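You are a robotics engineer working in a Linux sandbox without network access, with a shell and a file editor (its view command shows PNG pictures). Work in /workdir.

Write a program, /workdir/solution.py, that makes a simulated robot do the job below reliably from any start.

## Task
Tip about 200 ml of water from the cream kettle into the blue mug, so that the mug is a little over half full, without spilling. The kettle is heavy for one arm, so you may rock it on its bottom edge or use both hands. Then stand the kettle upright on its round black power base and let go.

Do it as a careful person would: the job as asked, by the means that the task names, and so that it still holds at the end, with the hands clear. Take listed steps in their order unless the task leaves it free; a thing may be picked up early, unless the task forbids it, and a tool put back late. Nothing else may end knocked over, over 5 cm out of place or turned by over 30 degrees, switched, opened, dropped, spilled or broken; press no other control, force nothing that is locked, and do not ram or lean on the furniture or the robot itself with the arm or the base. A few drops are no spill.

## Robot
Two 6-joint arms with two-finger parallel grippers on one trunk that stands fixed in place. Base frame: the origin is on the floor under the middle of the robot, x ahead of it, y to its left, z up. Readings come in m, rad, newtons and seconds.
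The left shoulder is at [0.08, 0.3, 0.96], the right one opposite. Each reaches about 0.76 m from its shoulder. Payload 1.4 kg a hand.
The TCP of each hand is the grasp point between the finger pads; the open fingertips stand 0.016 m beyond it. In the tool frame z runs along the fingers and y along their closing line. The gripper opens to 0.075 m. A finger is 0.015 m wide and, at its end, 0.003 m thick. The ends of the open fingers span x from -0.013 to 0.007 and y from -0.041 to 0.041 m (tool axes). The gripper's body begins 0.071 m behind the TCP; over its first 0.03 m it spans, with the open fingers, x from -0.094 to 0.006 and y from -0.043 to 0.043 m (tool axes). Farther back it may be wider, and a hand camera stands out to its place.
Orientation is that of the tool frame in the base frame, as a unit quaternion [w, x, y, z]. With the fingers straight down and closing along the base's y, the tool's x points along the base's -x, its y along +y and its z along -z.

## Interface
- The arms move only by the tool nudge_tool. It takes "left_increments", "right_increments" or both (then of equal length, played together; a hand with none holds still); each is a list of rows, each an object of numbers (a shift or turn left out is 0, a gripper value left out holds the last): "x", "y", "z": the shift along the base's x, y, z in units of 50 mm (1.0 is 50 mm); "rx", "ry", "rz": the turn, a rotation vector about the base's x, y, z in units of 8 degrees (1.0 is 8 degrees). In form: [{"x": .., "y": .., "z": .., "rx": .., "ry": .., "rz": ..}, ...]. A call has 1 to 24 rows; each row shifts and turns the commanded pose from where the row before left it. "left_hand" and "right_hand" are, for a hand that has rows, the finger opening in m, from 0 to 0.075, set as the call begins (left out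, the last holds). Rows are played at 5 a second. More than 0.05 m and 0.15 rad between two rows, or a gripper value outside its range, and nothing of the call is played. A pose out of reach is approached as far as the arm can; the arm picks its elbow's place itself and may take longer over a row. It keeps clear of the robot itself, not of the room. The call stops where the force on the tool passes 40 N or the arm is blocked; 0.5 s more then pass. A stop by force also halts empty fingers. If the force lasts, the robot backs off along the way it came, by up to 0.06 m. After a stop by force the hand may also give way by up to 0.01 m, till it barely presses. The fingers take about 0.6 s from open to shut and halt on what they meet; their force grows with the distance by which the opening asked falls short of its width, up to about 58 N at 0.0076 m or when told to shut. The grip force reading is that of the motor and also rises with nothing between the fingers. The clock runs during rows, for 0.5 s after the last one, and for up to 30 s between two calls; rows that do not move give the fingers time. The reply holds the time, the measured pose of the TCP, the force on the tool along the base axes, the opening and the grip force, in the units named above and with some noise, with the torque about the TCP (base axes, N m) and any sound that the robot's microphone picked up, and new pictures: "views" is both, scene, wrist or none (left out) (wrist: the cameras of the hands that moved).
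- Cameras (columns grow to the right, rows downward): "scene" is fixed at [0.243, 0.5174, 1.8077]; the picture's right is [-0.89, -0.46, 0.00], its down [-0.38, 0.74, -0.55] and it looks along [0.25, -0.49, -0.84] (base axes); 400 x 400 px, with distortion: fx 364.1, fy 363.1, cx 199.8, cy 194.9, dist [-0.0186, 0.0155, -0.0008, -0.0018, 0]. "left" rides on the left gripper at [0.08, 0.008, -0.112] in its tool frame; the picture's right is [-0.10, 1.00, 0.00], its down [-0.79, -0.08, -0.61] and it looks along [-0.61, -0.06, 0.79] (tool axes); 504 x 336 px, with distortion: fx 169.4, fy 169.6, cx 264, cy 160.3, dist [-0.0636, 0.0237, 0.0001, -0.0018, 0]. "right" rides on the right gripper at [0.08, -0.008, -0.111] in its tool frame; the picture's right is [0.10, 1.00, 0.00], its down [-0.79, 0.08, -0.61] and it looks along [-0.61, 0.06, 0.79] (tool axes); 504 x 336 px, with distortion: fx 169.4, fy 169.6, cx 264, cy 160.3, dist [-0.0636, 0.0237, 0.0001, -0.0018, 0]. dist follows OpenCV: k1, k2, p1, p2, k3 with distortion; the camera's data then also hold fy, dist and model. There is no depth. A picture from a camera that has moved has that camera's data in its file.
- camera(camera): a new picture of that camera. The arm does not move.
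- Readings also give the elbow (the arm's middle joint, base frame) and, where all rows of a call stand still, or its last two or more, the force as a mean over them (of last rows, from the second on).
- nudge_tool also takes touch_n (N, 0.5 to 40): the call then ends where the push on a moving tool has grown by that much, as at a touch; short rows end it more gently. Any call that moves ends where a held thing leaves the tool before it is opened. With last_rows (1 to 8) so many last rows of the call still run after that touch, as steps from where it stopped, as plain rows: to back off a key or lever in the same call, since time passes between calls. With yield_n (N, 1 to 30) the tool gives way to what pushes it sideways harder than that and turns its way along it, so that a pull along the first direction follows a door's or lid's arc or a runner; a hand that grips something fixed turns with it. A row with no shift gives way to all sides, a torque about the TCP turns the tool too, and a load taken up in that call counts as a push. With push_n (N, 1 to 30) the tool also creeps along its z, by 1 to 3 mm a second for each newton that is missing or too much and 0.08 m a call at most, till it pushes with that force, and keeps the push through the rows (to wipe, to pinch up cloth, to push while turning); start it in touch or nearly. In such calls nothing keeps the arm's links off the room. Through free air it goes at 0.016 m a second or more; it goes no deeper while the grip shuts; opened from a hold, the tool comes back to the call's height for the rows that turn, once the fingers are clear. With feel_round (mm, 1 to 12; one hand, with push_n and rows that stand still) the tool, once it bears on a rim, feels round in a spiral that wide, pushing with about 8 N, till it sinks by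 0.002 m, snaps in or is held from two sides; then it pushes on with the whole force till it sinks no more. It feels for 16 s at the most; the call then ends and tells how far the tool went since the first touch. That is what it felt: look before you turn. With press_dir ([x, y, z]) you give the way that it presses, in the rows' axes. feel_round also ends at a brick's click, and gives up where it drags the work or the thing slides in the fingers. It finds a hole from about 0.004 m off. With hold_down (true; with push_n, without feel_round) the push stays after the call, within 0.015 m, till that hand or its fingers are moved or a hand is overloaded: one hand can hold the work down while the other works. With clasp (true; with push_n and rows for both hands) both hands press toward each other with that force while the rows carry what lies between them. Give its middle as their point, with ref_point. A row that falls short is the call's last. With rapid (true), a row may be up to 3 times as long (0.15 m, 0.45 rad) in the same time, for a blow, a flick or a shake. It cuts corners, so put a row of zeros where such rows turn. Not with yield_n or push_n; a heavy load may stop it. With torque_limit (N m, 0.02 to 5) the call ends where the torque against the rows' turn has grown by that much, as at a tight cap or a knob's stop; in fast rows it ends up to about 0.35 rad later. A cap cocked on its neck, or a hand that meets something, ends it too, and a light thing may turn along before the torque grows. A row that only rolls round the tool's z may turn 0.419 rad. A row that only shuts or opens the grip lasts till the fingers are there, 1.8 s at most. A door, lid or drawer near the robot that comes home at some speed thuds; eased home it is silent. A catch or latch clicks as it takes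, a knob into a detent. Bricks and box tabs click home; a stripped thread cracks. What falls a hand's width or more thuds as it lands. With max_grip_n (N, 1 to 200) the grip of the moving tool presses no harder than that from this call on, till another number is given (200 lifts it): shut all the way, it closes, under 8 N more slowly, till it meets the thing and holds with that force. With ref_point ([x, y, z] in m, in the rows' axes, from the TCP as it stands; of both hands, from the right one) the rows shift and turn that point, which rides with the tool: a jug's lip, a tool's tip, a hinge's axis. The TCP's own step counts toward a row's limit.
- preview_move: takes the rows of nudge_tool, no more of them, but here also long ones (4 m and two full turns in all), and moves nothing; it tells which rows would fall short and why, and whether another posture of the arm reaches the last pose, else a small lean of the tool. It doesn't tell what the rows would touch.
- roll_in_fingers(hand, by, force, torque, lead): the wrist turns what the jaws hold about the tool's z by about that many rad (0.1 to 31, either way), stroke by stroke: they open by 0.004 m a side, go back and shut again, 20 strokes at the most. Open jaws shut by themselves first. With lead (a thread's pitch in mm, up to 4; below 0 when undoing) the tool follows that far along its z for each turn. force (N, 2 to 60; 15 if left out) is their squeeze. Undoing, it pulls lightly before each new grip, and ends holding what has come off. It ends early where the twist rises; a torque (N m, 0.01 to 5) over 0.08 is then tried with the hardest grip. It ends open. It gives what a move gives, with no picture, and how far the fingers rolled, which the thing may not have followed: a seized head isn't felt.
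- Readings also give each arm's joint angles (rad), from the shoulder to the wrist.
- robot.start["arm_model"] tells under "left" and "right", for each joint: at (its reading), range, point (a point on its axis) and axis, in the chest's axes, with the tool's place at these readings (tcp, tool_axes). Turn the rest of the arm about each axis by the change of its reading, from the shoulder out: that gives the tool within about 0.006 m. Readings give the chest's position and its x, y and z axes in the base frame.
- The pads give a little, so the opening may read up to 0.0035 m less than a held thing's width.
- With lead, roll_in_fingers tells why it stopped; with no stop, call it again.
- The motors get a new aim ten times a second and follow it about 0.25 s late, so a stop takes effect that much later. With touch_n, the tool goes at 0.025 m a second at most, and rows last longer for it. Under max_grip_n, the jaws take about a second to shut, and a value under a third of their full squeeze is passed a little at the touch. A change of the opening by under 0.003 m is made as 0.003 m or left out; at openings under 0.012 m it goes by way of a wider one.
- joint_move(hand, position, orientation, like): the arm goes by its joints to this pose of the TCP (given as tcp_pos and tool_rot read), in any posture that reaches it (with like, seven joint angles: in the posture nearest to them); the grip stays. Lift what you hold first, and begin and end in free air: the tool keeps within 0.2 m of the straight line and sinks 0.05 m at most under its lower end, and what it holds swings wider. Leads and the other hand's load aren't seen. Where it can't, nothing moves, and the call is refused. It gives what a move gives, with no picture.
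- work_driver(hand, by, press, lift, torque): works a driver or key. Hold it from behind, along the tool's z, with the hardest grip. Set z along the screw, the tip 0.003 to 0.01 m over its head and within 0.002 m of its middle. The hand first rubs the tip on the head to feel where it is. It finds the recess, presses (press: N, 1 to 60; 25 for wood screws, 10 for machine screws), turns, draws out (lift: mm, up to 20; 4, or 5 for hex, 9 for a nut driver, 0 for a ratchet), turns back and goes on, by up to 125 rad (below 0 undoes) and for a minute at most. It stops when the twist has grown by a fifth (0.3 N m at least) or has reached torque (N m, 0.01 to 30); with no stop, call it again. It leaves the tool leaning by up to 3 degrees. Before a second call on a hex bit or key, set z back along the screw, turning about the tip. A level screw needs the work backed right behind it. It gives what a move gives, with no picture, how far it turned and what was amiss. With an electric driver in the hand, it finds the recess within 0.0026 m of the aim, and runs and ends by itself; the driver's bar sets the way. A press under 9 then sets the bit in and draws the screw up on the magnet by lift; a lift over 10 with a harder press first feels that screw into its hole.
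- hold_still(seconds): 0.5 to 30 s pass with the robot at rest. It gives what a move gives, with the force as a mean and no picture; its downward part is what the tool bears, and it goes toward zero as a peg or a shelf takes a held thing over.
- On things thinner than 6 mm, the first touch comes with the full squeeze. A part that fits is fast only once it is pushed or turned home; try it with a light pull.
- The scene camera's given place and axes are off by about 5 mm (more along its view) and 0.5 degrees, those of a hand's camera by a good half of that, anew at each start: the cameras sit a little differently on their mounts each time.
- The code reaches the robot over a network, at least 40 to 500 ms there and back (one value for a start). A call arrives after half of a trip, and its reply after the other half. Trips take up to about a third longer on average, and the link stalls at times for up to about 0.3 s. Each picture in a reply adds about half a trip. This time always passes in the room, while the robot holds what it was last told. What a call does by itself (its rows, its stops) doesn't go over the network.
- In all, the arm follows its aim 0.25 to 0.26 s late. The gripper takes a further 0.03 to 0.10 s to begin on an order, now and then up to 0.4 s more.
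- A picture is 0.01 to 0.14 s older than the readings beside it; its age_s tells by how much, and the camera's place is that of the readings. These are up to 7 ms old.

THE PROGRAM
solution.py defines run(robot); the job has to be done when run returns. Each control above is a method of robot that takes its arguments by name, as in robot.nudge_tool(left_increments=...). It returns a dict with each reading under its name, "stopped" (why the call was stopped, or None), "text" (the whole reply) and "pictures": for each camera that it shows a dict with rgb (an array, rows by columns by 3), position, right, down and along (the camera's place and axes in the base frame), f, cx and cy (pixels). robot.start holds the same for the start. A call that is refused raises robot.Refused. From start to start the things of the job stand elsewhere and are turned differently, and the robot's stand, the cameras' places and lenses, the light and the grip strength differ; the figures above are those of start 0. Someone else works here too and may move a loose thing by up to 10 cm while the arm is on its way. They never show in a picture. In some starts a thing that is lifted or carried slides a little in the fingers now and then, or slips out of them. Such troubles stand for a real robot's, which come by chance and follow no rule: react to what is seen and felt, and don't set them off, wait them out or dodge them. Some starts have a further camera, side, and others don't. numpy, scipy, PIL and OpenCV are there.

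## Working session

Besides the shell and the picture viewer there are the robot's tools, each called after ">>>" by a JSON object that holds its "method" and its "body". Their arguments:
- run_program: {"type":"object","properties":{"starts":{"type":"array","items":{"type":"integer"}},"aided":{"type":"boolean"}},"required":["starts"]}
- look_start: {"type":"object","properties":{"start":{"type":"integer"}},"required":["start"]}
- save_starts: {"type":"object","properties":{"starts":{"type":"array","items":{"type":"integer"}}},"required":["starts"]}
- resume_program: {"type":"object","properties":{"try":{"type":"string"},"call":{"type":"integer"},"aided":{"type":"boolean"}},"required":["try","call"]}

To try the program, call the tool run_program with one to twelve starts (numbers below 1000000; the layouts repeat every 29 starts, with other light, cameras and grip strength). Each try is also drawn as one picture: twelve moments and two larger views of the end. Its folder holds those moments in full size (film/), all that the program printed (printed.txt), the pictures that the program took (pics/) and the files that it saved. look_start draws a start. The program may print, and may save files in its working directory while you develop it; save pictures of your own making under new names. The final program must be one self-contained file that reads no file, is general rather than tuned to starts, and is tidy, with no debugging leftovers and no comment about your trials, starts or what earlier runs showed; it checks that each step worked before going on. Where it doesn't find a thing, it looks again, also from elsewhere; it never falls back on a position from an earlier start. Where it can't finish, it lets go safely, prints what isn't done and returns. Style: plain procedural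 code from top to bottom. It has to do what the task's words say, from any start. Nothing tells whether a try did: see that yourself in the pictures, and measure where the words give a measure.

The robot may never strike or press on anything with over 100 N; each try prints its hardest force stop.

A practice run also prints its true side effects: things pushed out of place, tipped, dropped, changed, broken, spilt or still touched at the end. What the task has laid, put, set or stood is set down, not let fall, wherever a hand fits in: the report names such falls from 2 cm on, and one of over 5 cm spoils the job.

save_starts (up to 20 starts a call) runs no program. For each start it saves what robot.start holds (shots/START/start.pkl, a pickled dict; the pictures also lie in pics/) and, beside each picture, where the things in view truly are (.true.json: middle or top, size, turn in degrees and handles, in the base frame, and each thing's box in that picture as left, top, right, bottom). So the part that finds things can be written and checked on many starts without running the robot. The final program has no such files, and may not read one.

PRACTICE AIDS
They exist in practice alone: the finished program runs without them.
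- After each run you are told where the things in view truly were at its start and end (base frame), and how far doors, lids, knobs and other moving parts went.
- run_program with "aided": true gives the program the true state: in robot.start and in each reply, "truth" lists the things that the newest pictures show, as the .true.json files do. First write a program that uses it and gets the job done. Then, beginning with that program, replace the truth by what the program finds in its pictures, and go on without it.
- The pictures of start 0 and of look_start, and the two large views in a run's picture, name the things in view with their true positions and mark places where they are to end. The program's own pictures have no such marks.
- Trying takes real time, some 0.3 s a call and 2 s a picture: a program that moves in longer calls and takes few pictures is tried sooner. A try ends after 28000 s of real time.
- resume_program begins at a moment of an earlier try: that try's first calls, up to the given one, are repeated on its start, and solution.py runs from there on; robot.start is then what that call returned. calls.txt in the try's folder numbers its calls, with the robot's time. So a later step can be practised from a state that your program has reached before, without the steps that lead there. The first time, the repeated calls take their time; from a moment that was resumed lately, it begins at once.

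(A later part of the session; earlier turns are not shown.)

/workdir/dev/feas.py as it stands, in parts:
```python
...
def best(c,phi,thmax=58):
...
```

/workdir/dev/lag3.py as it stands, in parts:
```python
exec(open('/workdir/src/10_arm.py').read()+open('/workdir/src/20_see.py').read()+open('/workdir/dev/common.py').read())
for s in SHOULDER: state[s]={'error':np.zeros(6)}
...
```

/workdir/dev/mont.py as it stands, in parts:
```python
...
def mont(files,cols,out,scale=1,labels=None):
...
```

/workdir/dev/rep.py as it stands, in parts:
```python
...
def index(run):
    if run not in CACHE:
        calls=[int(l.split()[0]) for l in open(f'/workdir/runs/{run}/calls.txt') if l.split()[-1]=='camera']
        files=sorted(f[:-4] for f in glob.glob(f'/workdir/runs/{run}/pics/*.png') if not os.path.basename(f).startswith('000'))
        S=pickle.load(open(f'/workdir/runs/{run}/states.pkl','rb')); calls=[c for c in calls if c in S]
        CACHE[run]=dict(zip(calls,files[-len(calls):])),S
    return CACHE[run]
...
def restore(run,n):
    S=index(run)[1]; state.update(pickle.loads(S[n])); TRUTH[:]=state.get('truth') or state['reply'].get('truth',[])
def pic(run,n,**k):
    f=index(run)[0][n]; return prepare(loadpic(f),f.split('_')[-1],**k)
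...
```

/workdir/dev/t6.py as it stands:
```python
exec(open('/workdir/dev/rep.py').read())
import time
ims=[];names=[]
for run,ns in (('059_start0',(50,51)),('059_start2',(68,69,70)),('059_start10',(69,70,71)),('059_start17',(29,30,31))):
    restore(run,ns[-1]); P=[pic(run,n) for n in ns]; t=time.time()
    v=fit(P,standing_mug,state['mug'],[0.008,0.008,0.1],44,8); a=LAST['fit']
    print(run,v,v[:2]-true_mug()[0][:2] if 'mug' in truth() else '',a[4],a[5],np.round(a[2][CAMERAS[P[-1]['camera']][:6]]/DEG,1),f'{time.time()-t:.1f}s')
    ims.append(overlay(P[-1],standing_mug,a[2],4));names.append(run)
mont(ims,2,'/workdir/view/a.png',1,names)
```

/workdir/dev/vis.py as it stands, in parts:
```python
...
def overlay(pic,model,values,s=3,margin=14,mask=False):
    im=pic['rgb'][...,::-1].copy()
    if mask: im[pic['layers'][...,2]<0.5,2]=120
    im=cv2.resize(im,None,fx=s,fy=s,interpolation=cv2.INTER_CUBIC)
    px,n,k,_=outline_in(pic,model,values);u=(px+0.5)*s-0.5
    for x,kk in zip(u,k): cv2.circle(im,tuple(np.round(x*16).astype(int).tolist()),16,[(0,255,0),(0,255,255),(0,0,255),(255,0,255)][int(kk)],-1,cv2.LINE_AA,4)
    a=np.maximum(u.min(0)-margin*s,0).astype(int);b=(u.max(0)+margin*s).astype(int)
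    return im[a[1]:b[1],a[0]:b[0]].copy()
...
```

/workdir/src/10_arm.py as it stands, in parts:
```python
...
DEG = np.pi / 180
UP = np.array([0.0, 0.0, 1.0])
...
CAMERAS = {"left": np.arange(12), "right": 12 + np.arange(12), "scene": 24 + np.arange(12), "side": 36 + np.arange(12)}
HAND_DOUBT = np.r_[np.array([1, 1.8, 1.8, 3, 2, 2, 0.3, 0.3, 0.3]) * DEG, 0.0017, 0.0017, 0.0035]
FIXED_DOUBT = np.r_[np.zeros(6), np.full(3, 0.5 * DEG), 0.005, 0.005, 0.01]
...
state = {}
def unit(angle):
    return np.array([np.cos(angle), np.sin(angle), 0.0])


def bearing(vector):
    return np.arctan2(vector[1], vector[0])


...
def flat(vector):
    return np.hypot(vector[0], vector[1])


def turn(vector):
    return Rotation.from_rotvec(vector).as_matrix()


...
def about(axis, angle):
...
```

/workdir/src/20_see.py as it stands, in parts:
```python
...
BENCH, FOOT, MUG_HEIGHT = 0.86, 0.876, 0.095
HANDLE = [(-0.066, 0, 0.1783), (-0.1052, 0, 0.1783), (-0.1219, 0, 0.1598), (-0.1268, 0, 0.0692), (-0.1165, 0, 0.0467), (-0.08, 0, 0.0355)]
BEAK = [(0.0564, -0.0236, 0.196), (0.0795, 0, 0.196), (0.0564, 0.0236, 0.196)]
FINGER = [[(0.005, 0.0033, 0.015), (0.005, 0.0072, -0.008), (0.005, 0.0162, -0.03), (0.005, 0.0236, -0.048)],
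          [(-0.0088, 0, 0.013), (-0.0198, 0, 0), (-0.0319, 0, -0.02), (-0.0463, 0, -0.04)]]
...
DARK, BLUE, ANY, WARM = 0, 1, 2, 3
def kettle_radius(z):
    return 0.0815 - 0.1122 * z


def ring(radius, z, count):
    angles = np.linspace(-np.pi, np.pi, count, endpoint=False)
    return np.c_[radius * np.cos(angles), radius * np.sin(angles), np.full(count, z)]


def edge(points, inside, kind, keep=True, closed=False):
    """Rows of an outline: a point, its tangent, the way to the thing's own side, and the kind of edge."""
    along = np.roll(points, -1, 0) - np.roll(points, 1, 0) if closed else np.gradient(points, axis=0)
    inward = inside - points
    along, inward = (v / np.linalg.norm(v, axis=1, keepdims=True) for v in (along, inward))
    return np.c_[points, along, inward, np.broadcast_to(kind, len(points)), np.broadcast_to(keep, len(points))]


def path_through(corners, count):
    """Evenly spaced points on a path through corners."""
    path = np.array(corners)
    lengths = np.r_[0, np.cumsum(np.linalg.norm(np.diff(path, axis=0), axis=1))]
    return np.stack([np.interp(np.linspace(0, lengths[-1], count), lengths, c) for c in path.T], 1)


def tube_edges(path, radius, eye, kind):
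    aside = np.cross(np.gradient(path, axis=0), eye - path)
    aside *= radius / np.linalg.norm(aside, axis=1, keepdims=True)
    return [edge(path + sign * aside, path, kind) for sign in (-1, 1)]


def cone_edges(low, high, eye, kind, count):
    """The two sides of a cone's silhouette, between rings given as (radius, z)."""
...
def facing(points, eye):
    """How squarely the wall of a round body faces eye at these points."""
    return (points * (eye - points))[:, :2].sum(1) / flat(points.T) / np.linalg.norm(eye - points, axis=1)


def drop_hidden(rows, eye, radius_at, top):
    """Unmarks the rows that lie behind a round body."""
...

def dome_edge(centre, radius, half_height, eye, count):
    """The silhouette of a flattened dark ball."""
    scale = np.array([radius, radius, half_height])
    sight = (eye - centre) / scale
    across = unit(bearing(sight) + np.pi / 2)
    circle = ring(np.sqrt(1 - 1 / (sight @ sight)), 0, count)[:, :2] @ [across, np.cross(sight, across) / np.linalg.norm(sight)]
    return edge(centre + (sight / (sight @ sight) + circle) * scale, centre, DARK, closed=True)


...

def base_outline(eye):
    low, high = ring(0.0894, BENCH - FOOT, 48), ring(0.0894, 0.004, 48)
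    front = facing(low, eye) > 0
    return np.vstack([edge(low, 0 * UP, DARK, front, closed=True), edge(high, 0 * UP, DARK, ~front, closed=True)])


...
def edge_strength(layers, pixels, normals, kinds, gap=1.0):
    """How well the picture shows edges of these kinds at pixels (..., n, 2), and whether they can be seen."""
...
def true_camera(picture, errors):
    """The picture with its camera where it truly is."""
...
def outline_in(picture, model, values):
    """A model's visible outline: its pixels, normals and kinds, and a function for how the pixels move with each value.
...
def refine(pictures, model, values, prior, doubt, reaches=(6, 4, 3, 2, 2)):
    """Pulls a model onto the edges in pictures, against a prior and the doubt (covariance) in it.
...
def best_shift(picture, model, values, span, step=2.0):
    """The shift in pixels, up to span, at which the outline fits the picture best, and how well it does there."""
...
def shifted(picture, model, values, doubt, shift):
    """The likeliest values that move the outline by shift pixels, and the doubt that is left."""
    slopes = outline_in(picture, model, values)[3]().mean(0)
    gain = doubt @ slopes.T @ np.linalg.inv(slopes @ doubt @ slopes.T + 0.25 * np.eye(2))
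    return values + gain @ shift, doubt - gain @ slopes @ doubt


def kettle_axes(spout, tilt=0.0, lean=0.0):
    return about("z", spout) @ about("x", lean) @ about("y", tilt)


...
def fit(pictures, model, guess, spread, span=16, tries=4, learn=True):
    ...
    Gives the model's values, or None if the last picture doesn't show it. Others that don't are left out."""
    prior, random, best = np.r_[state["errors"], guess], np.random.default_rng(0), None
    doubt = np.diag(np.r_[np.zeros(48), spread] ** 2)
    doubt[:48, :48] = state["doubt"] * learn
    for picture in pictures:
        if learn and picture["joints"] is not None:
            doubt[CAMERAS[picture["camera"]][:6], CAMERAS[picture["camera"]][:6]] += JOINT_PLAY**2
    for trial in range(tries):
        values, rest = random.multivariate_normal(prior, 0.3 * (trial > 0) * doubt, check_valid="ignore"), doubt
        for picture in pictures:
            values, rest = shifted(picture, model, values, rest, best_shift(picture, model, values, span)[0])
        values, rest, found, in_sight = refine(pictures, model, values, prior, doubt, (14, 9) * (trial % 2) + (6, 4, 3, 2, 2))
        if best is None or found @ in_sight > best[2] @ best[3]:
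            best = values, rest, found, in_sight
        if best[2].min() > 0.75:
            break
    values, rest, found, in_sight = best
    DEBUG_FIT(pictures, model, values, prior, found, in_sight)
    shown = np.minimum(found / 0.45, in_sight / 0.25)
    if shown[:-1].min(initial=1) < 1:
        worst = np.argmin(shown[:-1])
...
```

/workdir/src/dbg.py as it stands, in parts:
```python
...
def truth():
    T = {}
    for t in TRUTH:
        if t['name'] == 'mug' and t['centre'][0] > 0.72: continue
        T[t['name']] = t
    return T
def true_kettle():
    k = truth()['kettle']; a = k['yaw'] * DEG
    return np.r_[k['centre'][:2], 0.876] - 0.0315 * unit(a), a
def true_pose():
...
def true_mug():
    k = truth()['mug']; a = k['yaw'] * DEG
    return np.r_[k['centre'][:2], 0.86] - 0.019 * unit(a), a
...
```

View /workdir/view/a.png

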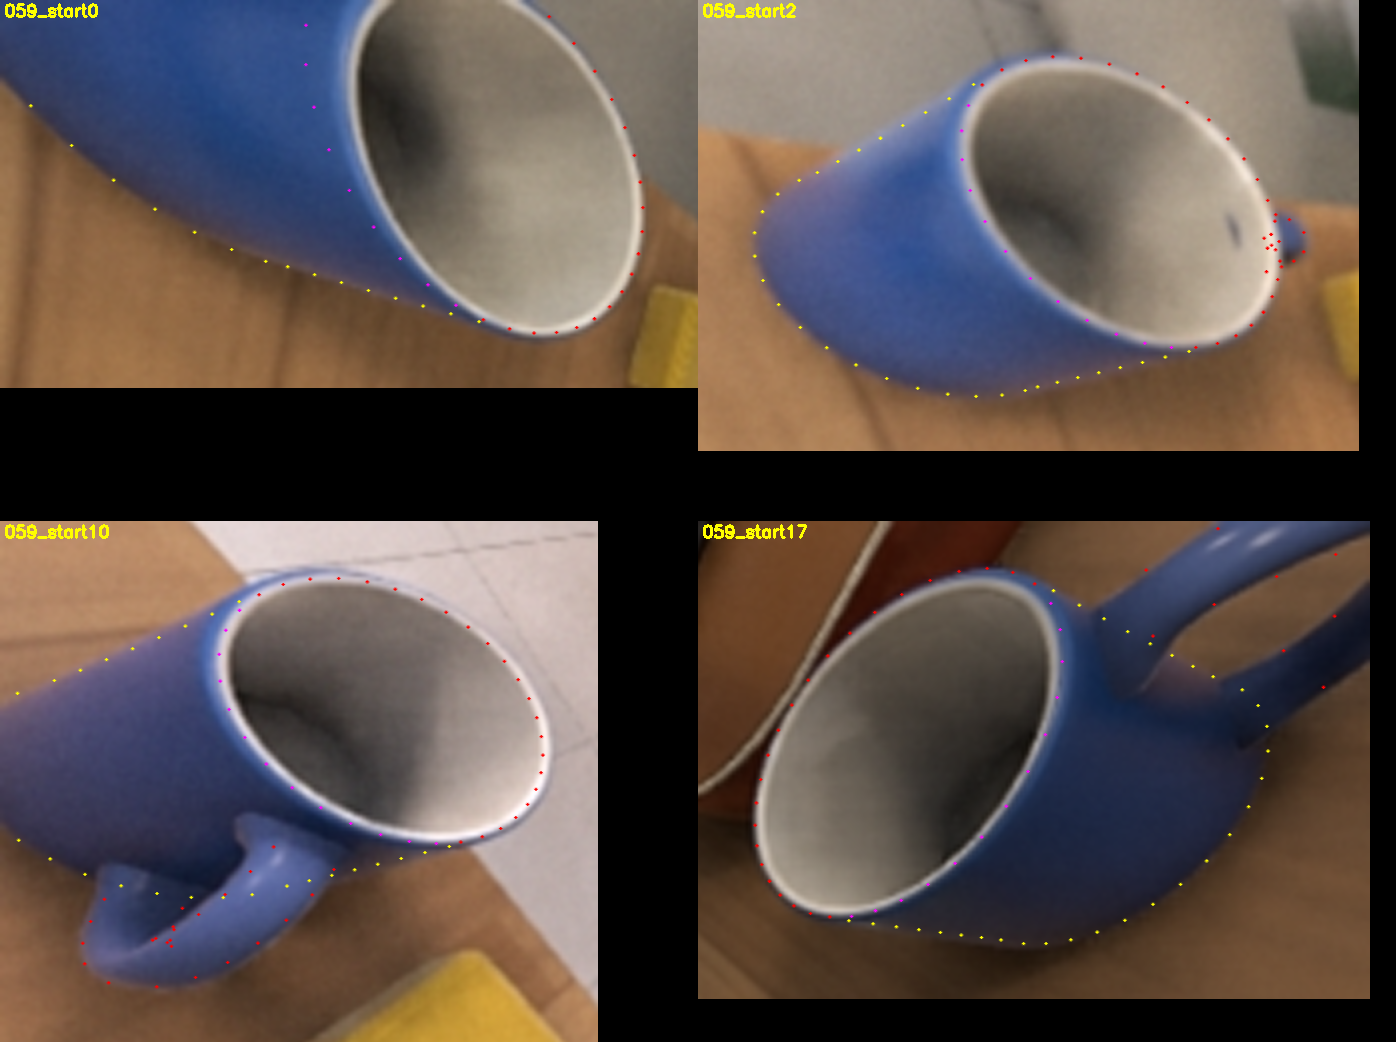

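```bash
cd /workdir; cat > dev/t7.py <<'E'
exec(open('/workdir/dev/rep.py').read())
ims=[];names=[]
run='059_start0'
for n in (51,54,79):
    restore(run,51); restore(run,n); P=pic(run,n); print({k:P[k] for k in ('f','fy','cx','cy','dist','model')})
    state['errors'][12:24]=0
    pr=np.r_[state['errors'],state['mug']]; d=np.diag(np.r_[HAND_DOUBT,HAND_DOUBT*4,FIXED_DOUBT,FIXED_DOUBT,0.001,0.001,0.1]**2)
    v,_=shifted(P,standing_mug,pr,d,best_shift(P,standing_mug,pr,44)[0])
    v,_,f,s=refine([P],standing_mug,v,pr,d,(14,14,14,9,9,6,4,3,2,2))
    c=true_camera(P,v); print(n,f,s,np.round(v[12:21]/DEG,1),np.round((c['position']-P['position'])*1000))
    ims.append(overlay(P,standing_mug,v,3));names.append(str(n))
mont(ims,3,'/workdir/view/a.png',1,names)
E
python dev/t7.py
```

```text
{'f': 169.4, 'fy': 169.6, 'cx': 264.0, 'cy': 160.3, 'dist': [-0.0636, 0.0237, 0.0001, -0.0018, 0], 'model': 'radial'}
51 [0.9392] [0.4783] [-1.2 -1.8  1.7 -1.4  2.9 -5.6  0.   0.  -0. ] [-10. -17.  -6.]
{'f': 169.4, 'fy': 169.6, 'cx': 264.0, 'cy': 160.3, 'dist': [-0.0636, 0.0237, 0.0001, -0.0018, 0], 'model': 'radial'}
54 [0.8884] [0.6413] [-0.8 -2.   1.9 -1.8  2.9 -6.1  0.1  0.  -0. ] [-12. -16.  -7.]
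{'f': 169.4, 'fy': 169.6, 'cx': 264.0, 'cy': 160.3, 'dist': [-0.0636, 0.0237, 0.0001, -0.0018, 0], 'model': 'radial'}
79 [0.818] [0.6522] [-0.9 -1.8  1.7 -1.9  3.  -5.8  0.1  0.  -0. ] [-10. -16.  -7.]
```

View /workdir/view/a.png

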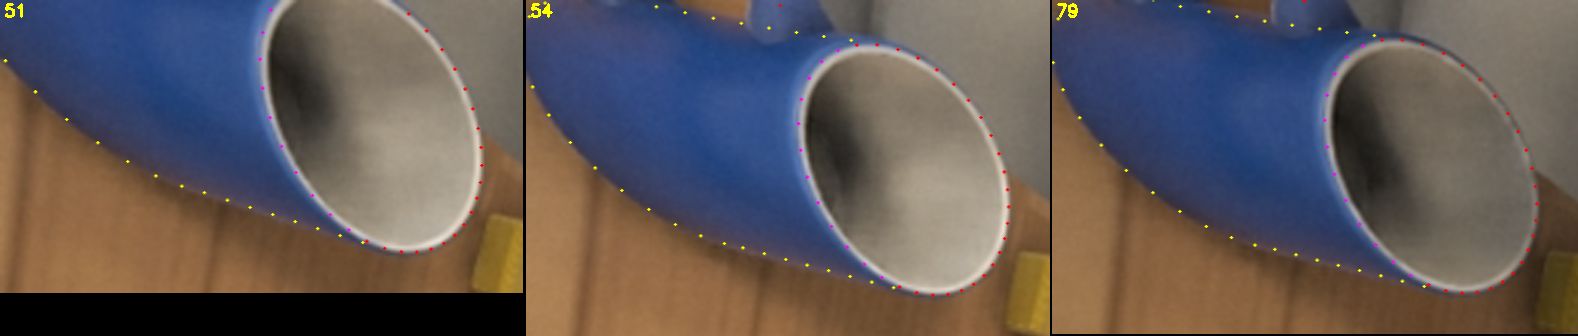

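```bash
cd /workdir; python - <<'E'
p='src/10_arm.py'; s=open(p).read()
s=s.replace('np.array([1, 1.8, 1.8, 3, 2, 2, 0.3, 0.3, 0.3])','np.array([1.2, 1.8, 1.8, 3, 2.7, 3, 0.3, 0.3, 0.3])')
open(p,'w').write(s)
p='src/20_see.py'; s=open(p).read()
s=s.replace('''        values, rest = random.multivariate_normal(prior, 0.3 * (trial > 0) * doubt, check_valid="ignore"), doubt
''','''        loose = trial % 2
        values, rest = random.multivariate_normal(prior, 0.3 * (trial > 1) * doubt, check_valid="ignore"), doubt
''')
s=s.replace('''refine(pictures, model, values, prior, doubt, (14, 9) * (trial % 2) + (6, 4, 3, 2, 2))
        if best is None or found @ in_sight > best[2] @ best[3]:''','''refine(pictures, model, values, prior, doubt * 4**loose, (14, 14, 9) * loose + (6, 4, 3, 2, 2))
        if best is None or found @ in_sight > best[2] @ best[3] + 0.02:''')
a=s.index('def dome_edge'); b=s.index('def base_outline')
s=s[:a]+'''def hull_edge(points, eye, kind, count):
    """The silhouette of the convex body that has these points."""
    sight = points.mean(0) - eye
    across = unit(bearing(sight) + np.pi / 2)
    seen = (points - eye) @ np.c_[across, np.cross(sight, across)] / ((points - eye) @ sight)[:, None]
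    corners = points[cv2.convexHull(seen.astype(np.float32), returnPoints=False).ravel()]
    return edge(path_through(np.vstack([corners, corners[0]]), count + 1)[1:], points.mean(0), kind, closed=True)


def kettle_outline(eye):
    """The lid, its knob, the beak, the dark foot, the water gauge, the sides and the handle, as seen from eye."""
    band, brim = ring(kettle_radius(0.016), 0.016, 64), ring(*BRIM, 48)
    heights = np.r_[np.linspace(0.034, 0.1374, 12), 0.1374, np.linspace(0.1374, 0.034, 12), 0.034]
    angles = 77.8 * DEG + np.r_[np.full(12, -0.0125), 0, np.full(12, 0.0125), 0] / kettle_radius(heights)
    gauge = np.c_[kettle_radius(heights) * np.cos(angles), kettle_radius(heights) * np.sin(angles), heights]
    lid = hull_edge(np.minimum(np.vstack([ring(*circle, 48) for circle in LID]), [LID_FRONT, 1, 1]), eye, DARK, 56)
    knob = hull_edge(np.vstack([ring(*circle, 24) for circle in LID_KNOB]) + [0.013, 0, 0], eye, DARK, 16)
    behind = knob[:, :3] + (knob[:, :3] - eye) * (knob[:, 2:3] - 0.2) / np.maximum(eye[2] - knob[:, 2:3], 1e-3)
    knob[:, 10] = flat(behind.T) > 0.064
    lid[:, 10] = eye[2] > 0.17
    body = np.vstack([lid, knob, edge(path_through(BEAK, 10), 0.196 * UP, ANY, eye[2] > 0.17),
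                      edge(brim, brim - UP, ANY, (facing(brim, eye) > 0.1) & (eye[2] < 0.17), closed=True),
                      edge(band, band - UP, DARK, facing(band, eye) > 0.25, closed=True),
                      edge(gauge, gauge.mean(0), DARK, facing(gauge, eye) > 0.25, closed=True),
                      *cone_edges((kettle_radius(0.03), 0.03), (kettle_radius(0.18), 0.18), eye, ANY, 14)])
    sight = (eye - body[:, :3]) / np.linalg.norm(eye - body[:, :3], axis=1, keepdims=True)
    offset = path_through(HANDLE, 40)[None] - body[:, None, :3]
    ahead = (offset * sight[:, None]).sum(2)
    body[((ahead > 0) & ((offset**2).sum(2) - ahead**2 < 0.015**2)).any(1), 10] = 0
    return drop_hidden(np.vstack([body, *tube_edges(path_through(HANDLE, 22), 0.0108, eye, DARK)]), eye, kettle_radius, 0.195)


'''+s[b:]
s=s.replace('''FINGER = [[''','''LID, LID_FRONT = [(0.0585, 0.1965), (0.0575, 0.2), (0.045, 0.2035), (0.025, 0.206)], 0.052
LID_KNOB, BRIM = [(0.008, 0.2148), (0.0113, 0.218), (0.0113, 0.222), (0.0085, 0.2255)], (0.0625, 0.193)
FINGER = [[''')
open(p,'w').write(s)
E
python dev/t6.py
cat > dev/cal2.py <<'E'
exec(open('/workdir/dev/rep.py').read())
from scipy.optimize import minimize
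DATA=[]
for run,ns in (('059_start10',(104,112,124,136,148,160,10,13,46,64,83)),('059_start2',(206,222,238,250,10,13,64,81)),('059_start0',(85,103,115,124,10,28,58)),('059_start17',(70,90,110,8,11,40))):
    for n in ns:
        restore(run,n+1); tp=true_pose(); restore(run,n); P=pic(run,n)
        if tp is None or (n<84 and run[-2:]!='17' and 'kettle' in truth()) : restore(run,n); c,a=true_kettle(); tp=c,kettle_axes(a+np.pi)
        parts=[(kettle_outline,*tp)]
        if 'mug' in truth() and state.get('watch') is not None and flat(tp[0]-np.r_[state['base'],0])>0.1: m,a=true_mug(); parts.append((mug_outline,m,about('z',a)))
        else: parts.append((covered_base_outline,np.r_[truth()['kettle base']['centre'][:2],FOOT],np.eye(3)))
        def model(v,parts=parts): return [(kettle_outline,parts[0][1]+v[:3],parts[0][2]@turn(v[3:])),parts[1]]
        if run=='059_start0': state['errors'][12:18]=np.array([-0.9,-1.9,1.8,-1.8,2.9,-5.9])*DEG
        pr=np.r_[state['errors'],np.zeros(6)]; d=np.diag(np.r_[HAND_DOUBT,HAND_DOUBT,FIXED_DOUBT,FIXED_DOUBT,[0.0015]*3,[0.6*DEG]*3]**2)
        v,_=shifted(P,model,pr,d,best_shift(P,model,pr,16)[0])
        v,_,f,s=refine([P],model,v,pr,d,(9,9,6,4,3,2,2)); DATA.append([f'{run[9:]} {n}',P,model,v,pr,d]); print(run,n,f,s,np.round(v[48:51]*1000,1))
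def show():
    ims=[];names=[]
    for name,P,model,v,pr,d in DATA:
        v,_,f,s=refine([P],model,v,pr,d,(4,3,2,2)); im=overlay(P,lambda q:model(q)[:1],v,3); k=min(1,520/im.shape[1],420/im.shape[0]); ims.append(cv2.resize(im,None,fx=k,fy=k,interpolation=cv2.INTER_AREA)); names.append(f'{name} {f[0]:.2f}')
    mont(ims[::2],4,'/workdir/view/a.png',1,names[::2])
if __name__=='__main__': show()
E
python dev/cal2.py
```

```text
059_start0 [ 0.4584 -0.0664 -3.0919] [ 0.0054 -0.0001] [0.8632 0.895 ] [1.     0.4891] [-1.2 -1.4  1.1 -1.3  2.  -4.2] 0.3s
059_start2 [ 0.4314 -0.1155  0.7872] [-0.0061  0.001 ] [0.6705 0.8428 0.841 ] [1. 1. 1.] [-0.4  0.2  0.6  1.  -0.1 -0. ] 1.4s
059_start10 [ 0.4421  0.0942 -1.0578] [ 0.0033 -0.0014] [0.8039 0.9162 0.6369] [1.     1.     0.9341] [-1.1  0.6 -0.4 -0.7 -1.3  0.8] 1.4s
059_start17 [ 0.4635 -0.0291  2.5287] [0.0009 0.0098] [0.7619 0.8529 0.7906] [1.     0.9362 0.8242] [ 1.5  0.5  0.6  2.2  1.  -0.3] 0.1s
059_start10 104 [0.6086] [0.5582] [-0.1 -0.1  0.2]
059_start10 112 [0.6031] [0.6089] [-0.3 -0.6 -0.1]
059_start10 124 [0.6477] [0.628] [-0.2 -0.5  0.1]
059_start10 136 [0.6264] [0.6561] [-0.2 -0.7 -0.1]
059_start10 148 [0.649] [0.6996] [ 0.  -0.5 -0.2]
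059_start10 160 [0.4582] [0.5945] [ 0.4 -0.1 -0.2]
059_start10 10 [0.8352] [0.8784] [ 0.1  0.2 -0.1]
059_start10 13 [0.7454] [0.7136] [ 0.   0.1 -0.1]
059_start10 46 [0.8304] [0.8655] [ 0.3  0.2 -0. ]
059_start10 64 [0.8291] [0.8839] [0.3 0.2 0.1]
059_start10 83 [0.8028] [0.7511] [ 0.1  0.1 -0. ]
059_start2 206 [0.6891] [0.5336] [-0.5 -0.   0.1]
059_start2 222 [0.6927] [0.5391] [-0.5 -0.1 -0.1]
059_start2 238 [0.6599] [0.5517] [-1.  -0.5 -0.2]
059_start2 250 [0.6311] [0.5647] [-0.7 -0.  -0.1]
059_start2 10 [0.879] [0.9728] [-0.2  0.2 -0.2]
059_start2 13 [0.7913] [0.6943] [-0.2  0.  -0.1]
059_start2 64 [0.813] [0.8929] [0.  0.1 0.1]
059_start2 81 [0.7481] [0.724] [-0.3  0.1 -0.1]
059_start0 85 [0.6761] [0.4435] [-0.2 -0.1 -0. ]
059_start0 103 [0.659] [0.4762] [-0.4 -0.4 -0.1]
059_start0 115 [0.6512] [0.498] [ 0.5 -0.8 -0.1]
059_start0 124 [0.5849] [0.563] [ 0.5 -0.7 -0. ]
059_start0 10 [0.8586] [0.8814] [-0.  -0.1 -0.3]
059_start0 28 [0.7553] [0.8938] [-0.1 -0.1 -0.2]
059_start0 58 [0.8108] [0.8834] [ 0.   0.  -0.1]
059_start17 70 [0.6196] [0.5556] [0.5 0.4 0.2]
059_start17 90 [0.6672] [0.5625] [0.3 0.3 0.4]
059_start17 110 [0.6585] [0.5709] [0.2 0.5 0.4]
059_start17 8 [0.8393] [0.8744] [ 0.   0.2 -0. ]
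059_start17 11 [0.823] [0.6471] [-0.   0.1 -0. ]
059_start17 40 [0.8361] [0.9058] [0.1 0.2 0. ]
```

View /workdir/view/a.png

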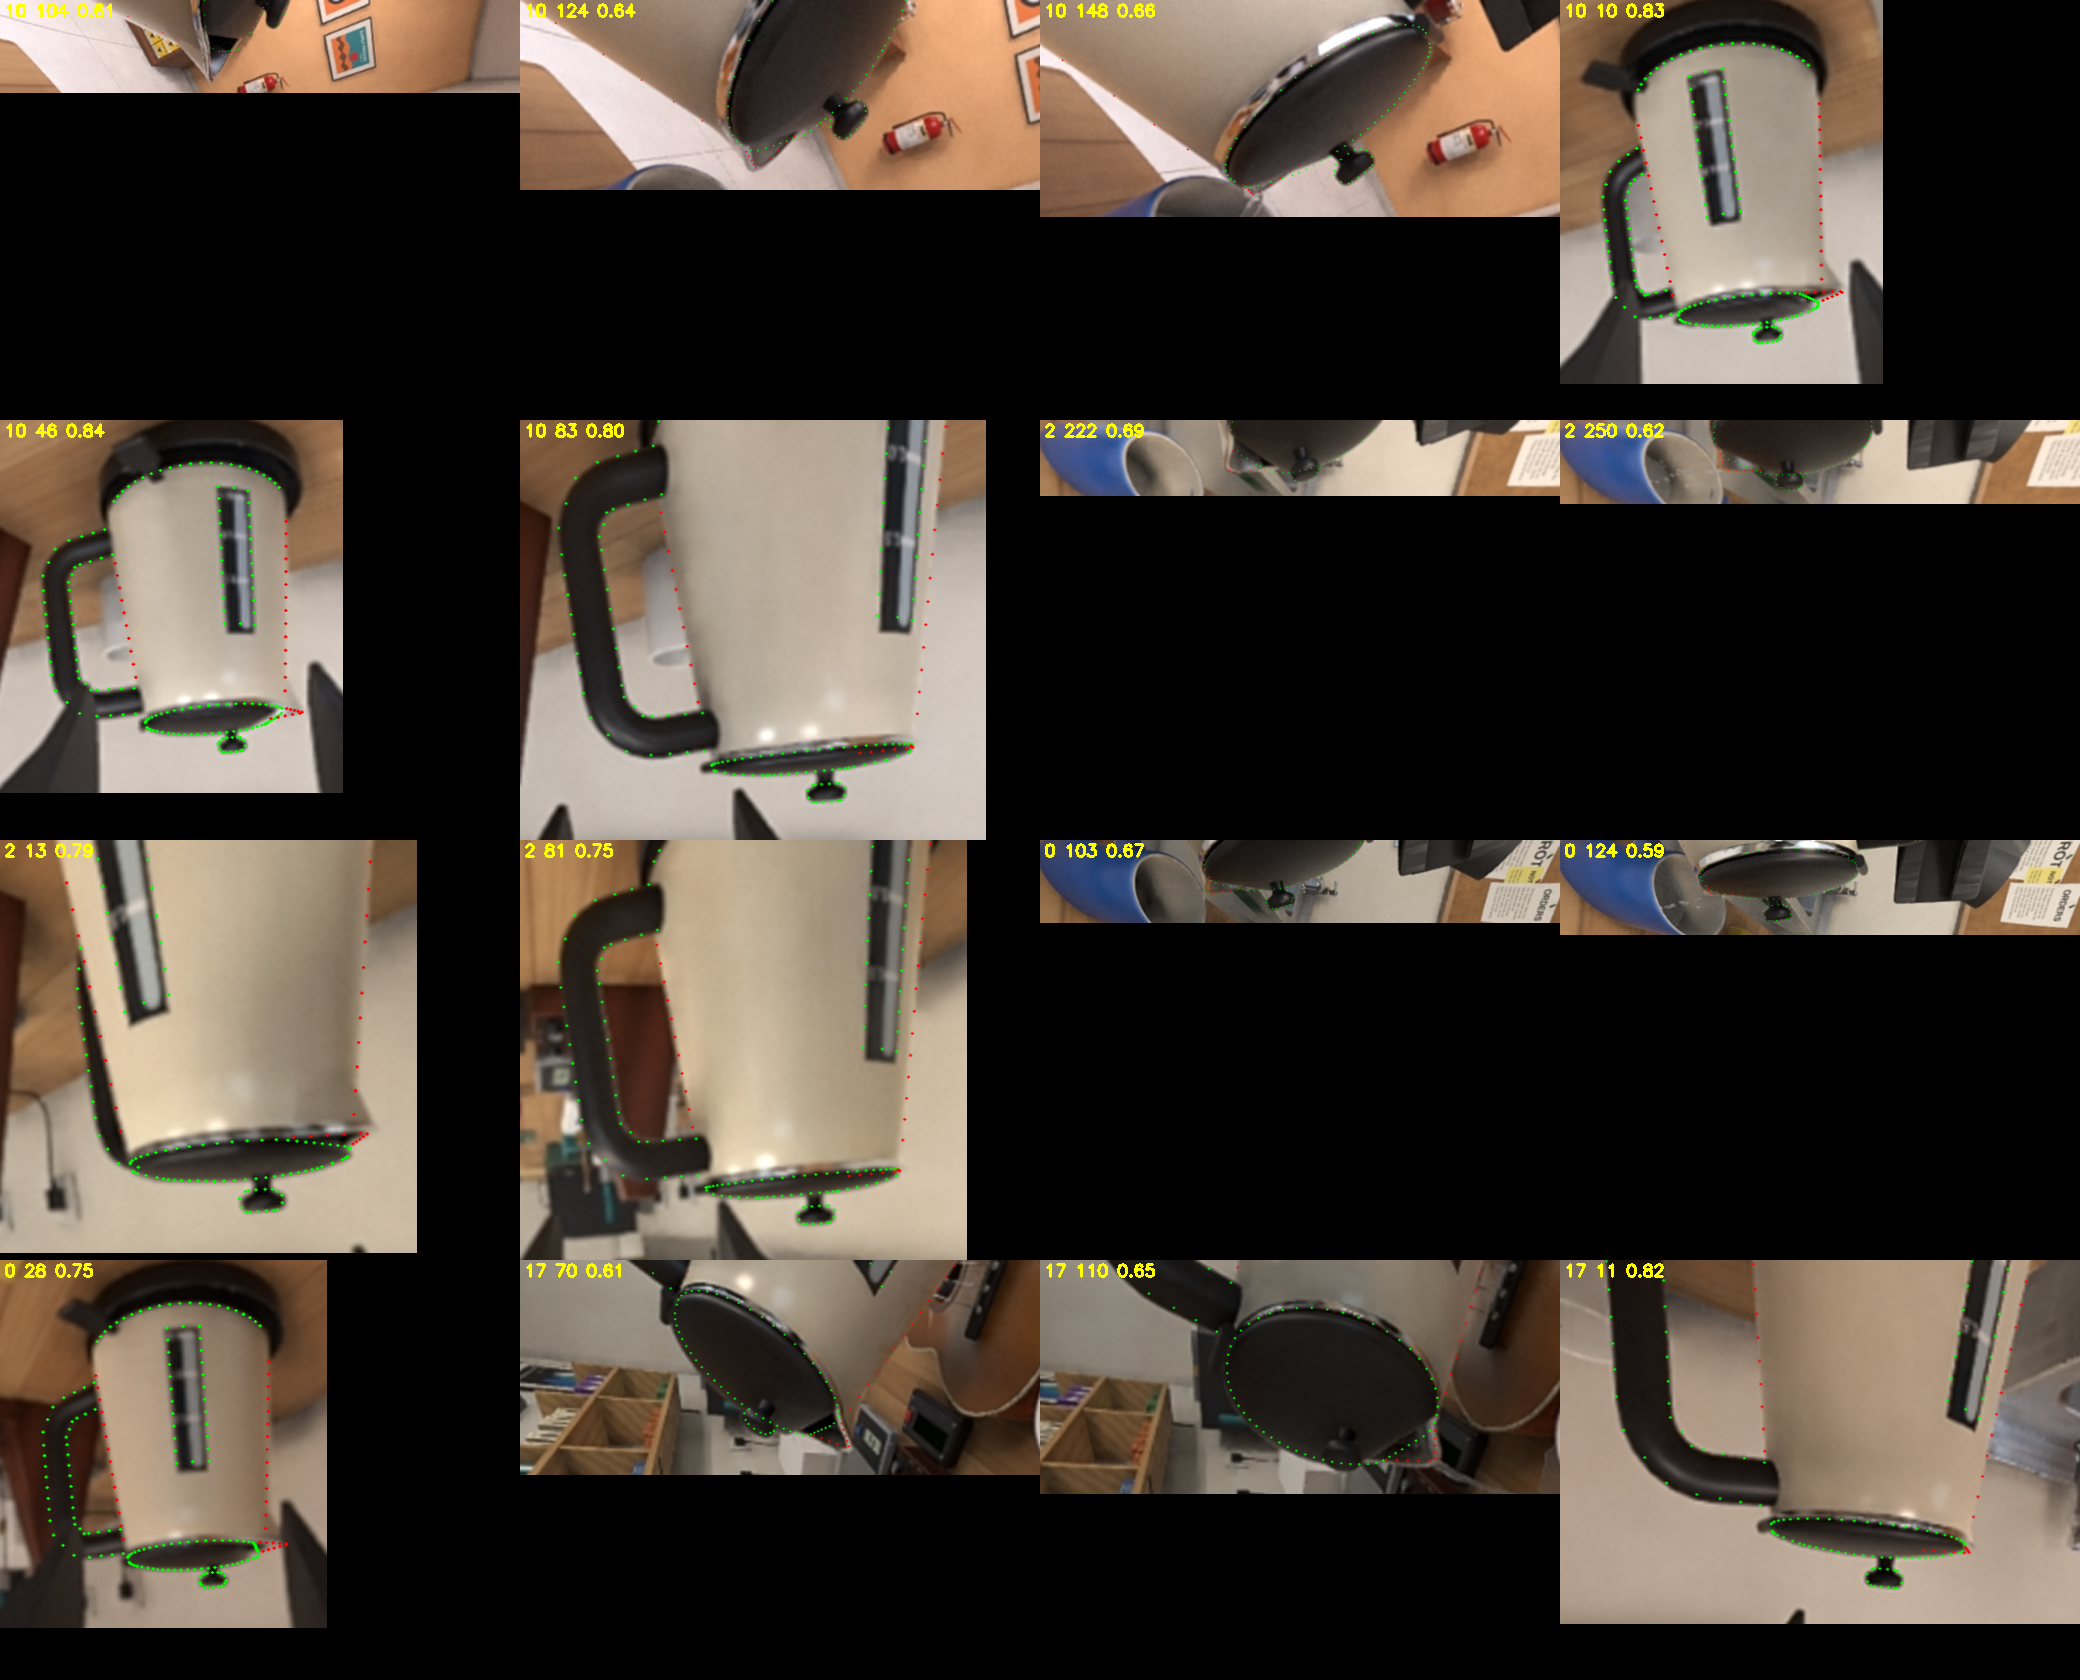

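```bash
cd /workdir; cat > dev/cal3.py <<'E'
__name__='x'
import io,contextlib
with contextlib.redirect_stdout(io.StringIO()): exec(open('/workdir/dev/cal2.py').read())
th=dict(r0=58.5,z0=196.5,r1=57.5,z1=200,z2=203.5,z3=206,front=52,k0=214.8,kr=11.3,k1=218,k2=222,k3=225.5,bx=56.4,by=23.6,tip=79.5,bz=196,R=81.5,S=112.2)
def apply(t):
    global LID,LID_FRONT,LID_KNOB,BEAK,kettle_radius
    m={k:v/1000 for k,v in t.items()}
    LID=[(m['r0'],m['z0']),(m['r1'],m['z1']),(0.045,m['z2']),(0.025,m['z3'])]; LID_FRONT=m['front']
    LID_KNOB=[(0.008,m['k0']),(m['kr'],m['k1']),(m['kr'],m['k2']),(0.0085,m['k3'])]
    BEAK=[(m['bx'],-m['by'],m['bz']),(m['tip'],0,m['bz']),(m['bx'],m['by'],m['bz'])]
    kettle_radius=lambda z: m['R']-m['S']*z
def score(t):
    apply(t); tot=0
    for name,P,model,v,pr,d in DATA:
        here,nn,kinds,_=outline_in(P,lambda q:model(q)[:1],v); s,seen=edge_strength(P['layers'],here,nn,kinds); tot+=np.minimum(s,0.5).sum()/max(seen.sum(),1)
    return tot/len(DATA)
for rnd in range(6):
    apply(th); F=[]
    for D in DATA: D[3],_,f,s=refine([D[1]],D[2],D[3],D[4],D[5]*2,(4,3,2,2)); F.append(f[0])
    for k in th:
        st=(3 if k in('front','bx','by','tip','S') else 0.8)*(1 if rnd<3 else 0.5)
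        th[k]=max((th[k]+x*st for x in (0,-1,1,-0.4,0.4)),key=lambda v:score({**th,k:v}))
    print(round(np.mean(F),3),round(score(th),4),{k:round(v,1) for k,v in th.items()},flush=True)
apply(th)
DATA[:]=[D for D in DATA if D[0] in ('10 112','10 136','10 160','2 238','0 115','17 70','17 110','10 83')]; DATA[:]=[D for D in DATA for _ in (0,1)]; show()
E
timeout 560 python dev/cal3.py
```

```text
0.728 0.2721 {'r0': 58.8, 'z0': 196.5, 'r1': 57.8, 'z1': 200.0, 'z2': 203.5, 'z3': 206.0, 'front': 50.8, 'k0': 215.6, 'kr': 11.3, 'k1': 218.8, 'k2': 222.8, 'k3': 225.5, 'bx': 56.4, 'by': 23.6, 'tip': 78.3, 'bz': 196.0, 'R': 81.8, 'S': 112.2}
0.736 0.2752 {'r0': 58.8, 'z0': 196.5, 'r1': 57.8, 'z1': 200.0, 'z2': 203.5, 'z3': 205.7, 'front': 52.0, 'k0': 216.4, 'kr': 11.3, 'k1': 218.8, 'k2': 223.6, 'k3': 225.5, 'bx': 57.6, 'by': 23.6, 'tip': 78.3, 'bz': 196.0, 'R': 81.8, 'S': 112.2}
0.738 0.2754 {'r0': 58.8, 'z0': 196.5, 'r1': 57.8, 'z1': 200.0, 'z2': 203.5, 'z3': 205.7, 'front': 52.0, 'k0': 216.4, 'kr': 11.3, 'k1': 218.8, 'k2': 223.9, 'k3': 225.5, 'bx': 57.6, 'by': 23.6, 'tip': 78.3, 'bz': 196.0, 'R': 81.8, 'S': 111.0}
0.737 0.2759 {'r0': 59.0, 'z0': 196.5, 'r1': 58.0, 'z1': 200.0, 'z2': 203.5, 'z3': 205.7, 'front': 51.4, 'k0': 216.4, 'kr': 11.3, 'k1': 218.8, 'k2': 223.9, 'k3': 225.5, 'bx': 57.6, 'by': 23.6, 'tip': 78.9, 'bz': 196.0, 'R': 82.0, 'S': 112.5}
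0.738 0.276 {'r0': 59.0, 'z0': 196.3, 'r1': 58.1, 'z1': 200.0, 'z2': 203.5, 'z3': 205.7, 'front': 51.4, 'k0': 216.4, 'kr': 11.3, 'k1': 218.8, 'k2': 223.9, 'k3': 225.5, 'bx': 57.6, 'by': 23.6, 'tip': 78.9, 'bz': 196.2, 'R': 82.0, 'S': 112.5}
0.738 0.2771 {'r0': 59.1, 'z0': 196.2, 'r1': 58.5, 'z1': 199.8, 'z2': 203.3, 'z3': 205.7, 'front': 51.4, 'k0': 216.4, 'kr': 11.3, 'k1': 219.2, 'k2': 223.8, 'k3': 225.5, 'bx': 57.6, 'by': 23.6, 'tip': 78.9, 'bz': 196.2, 'R': 82.0, 'S': 112.5}
```

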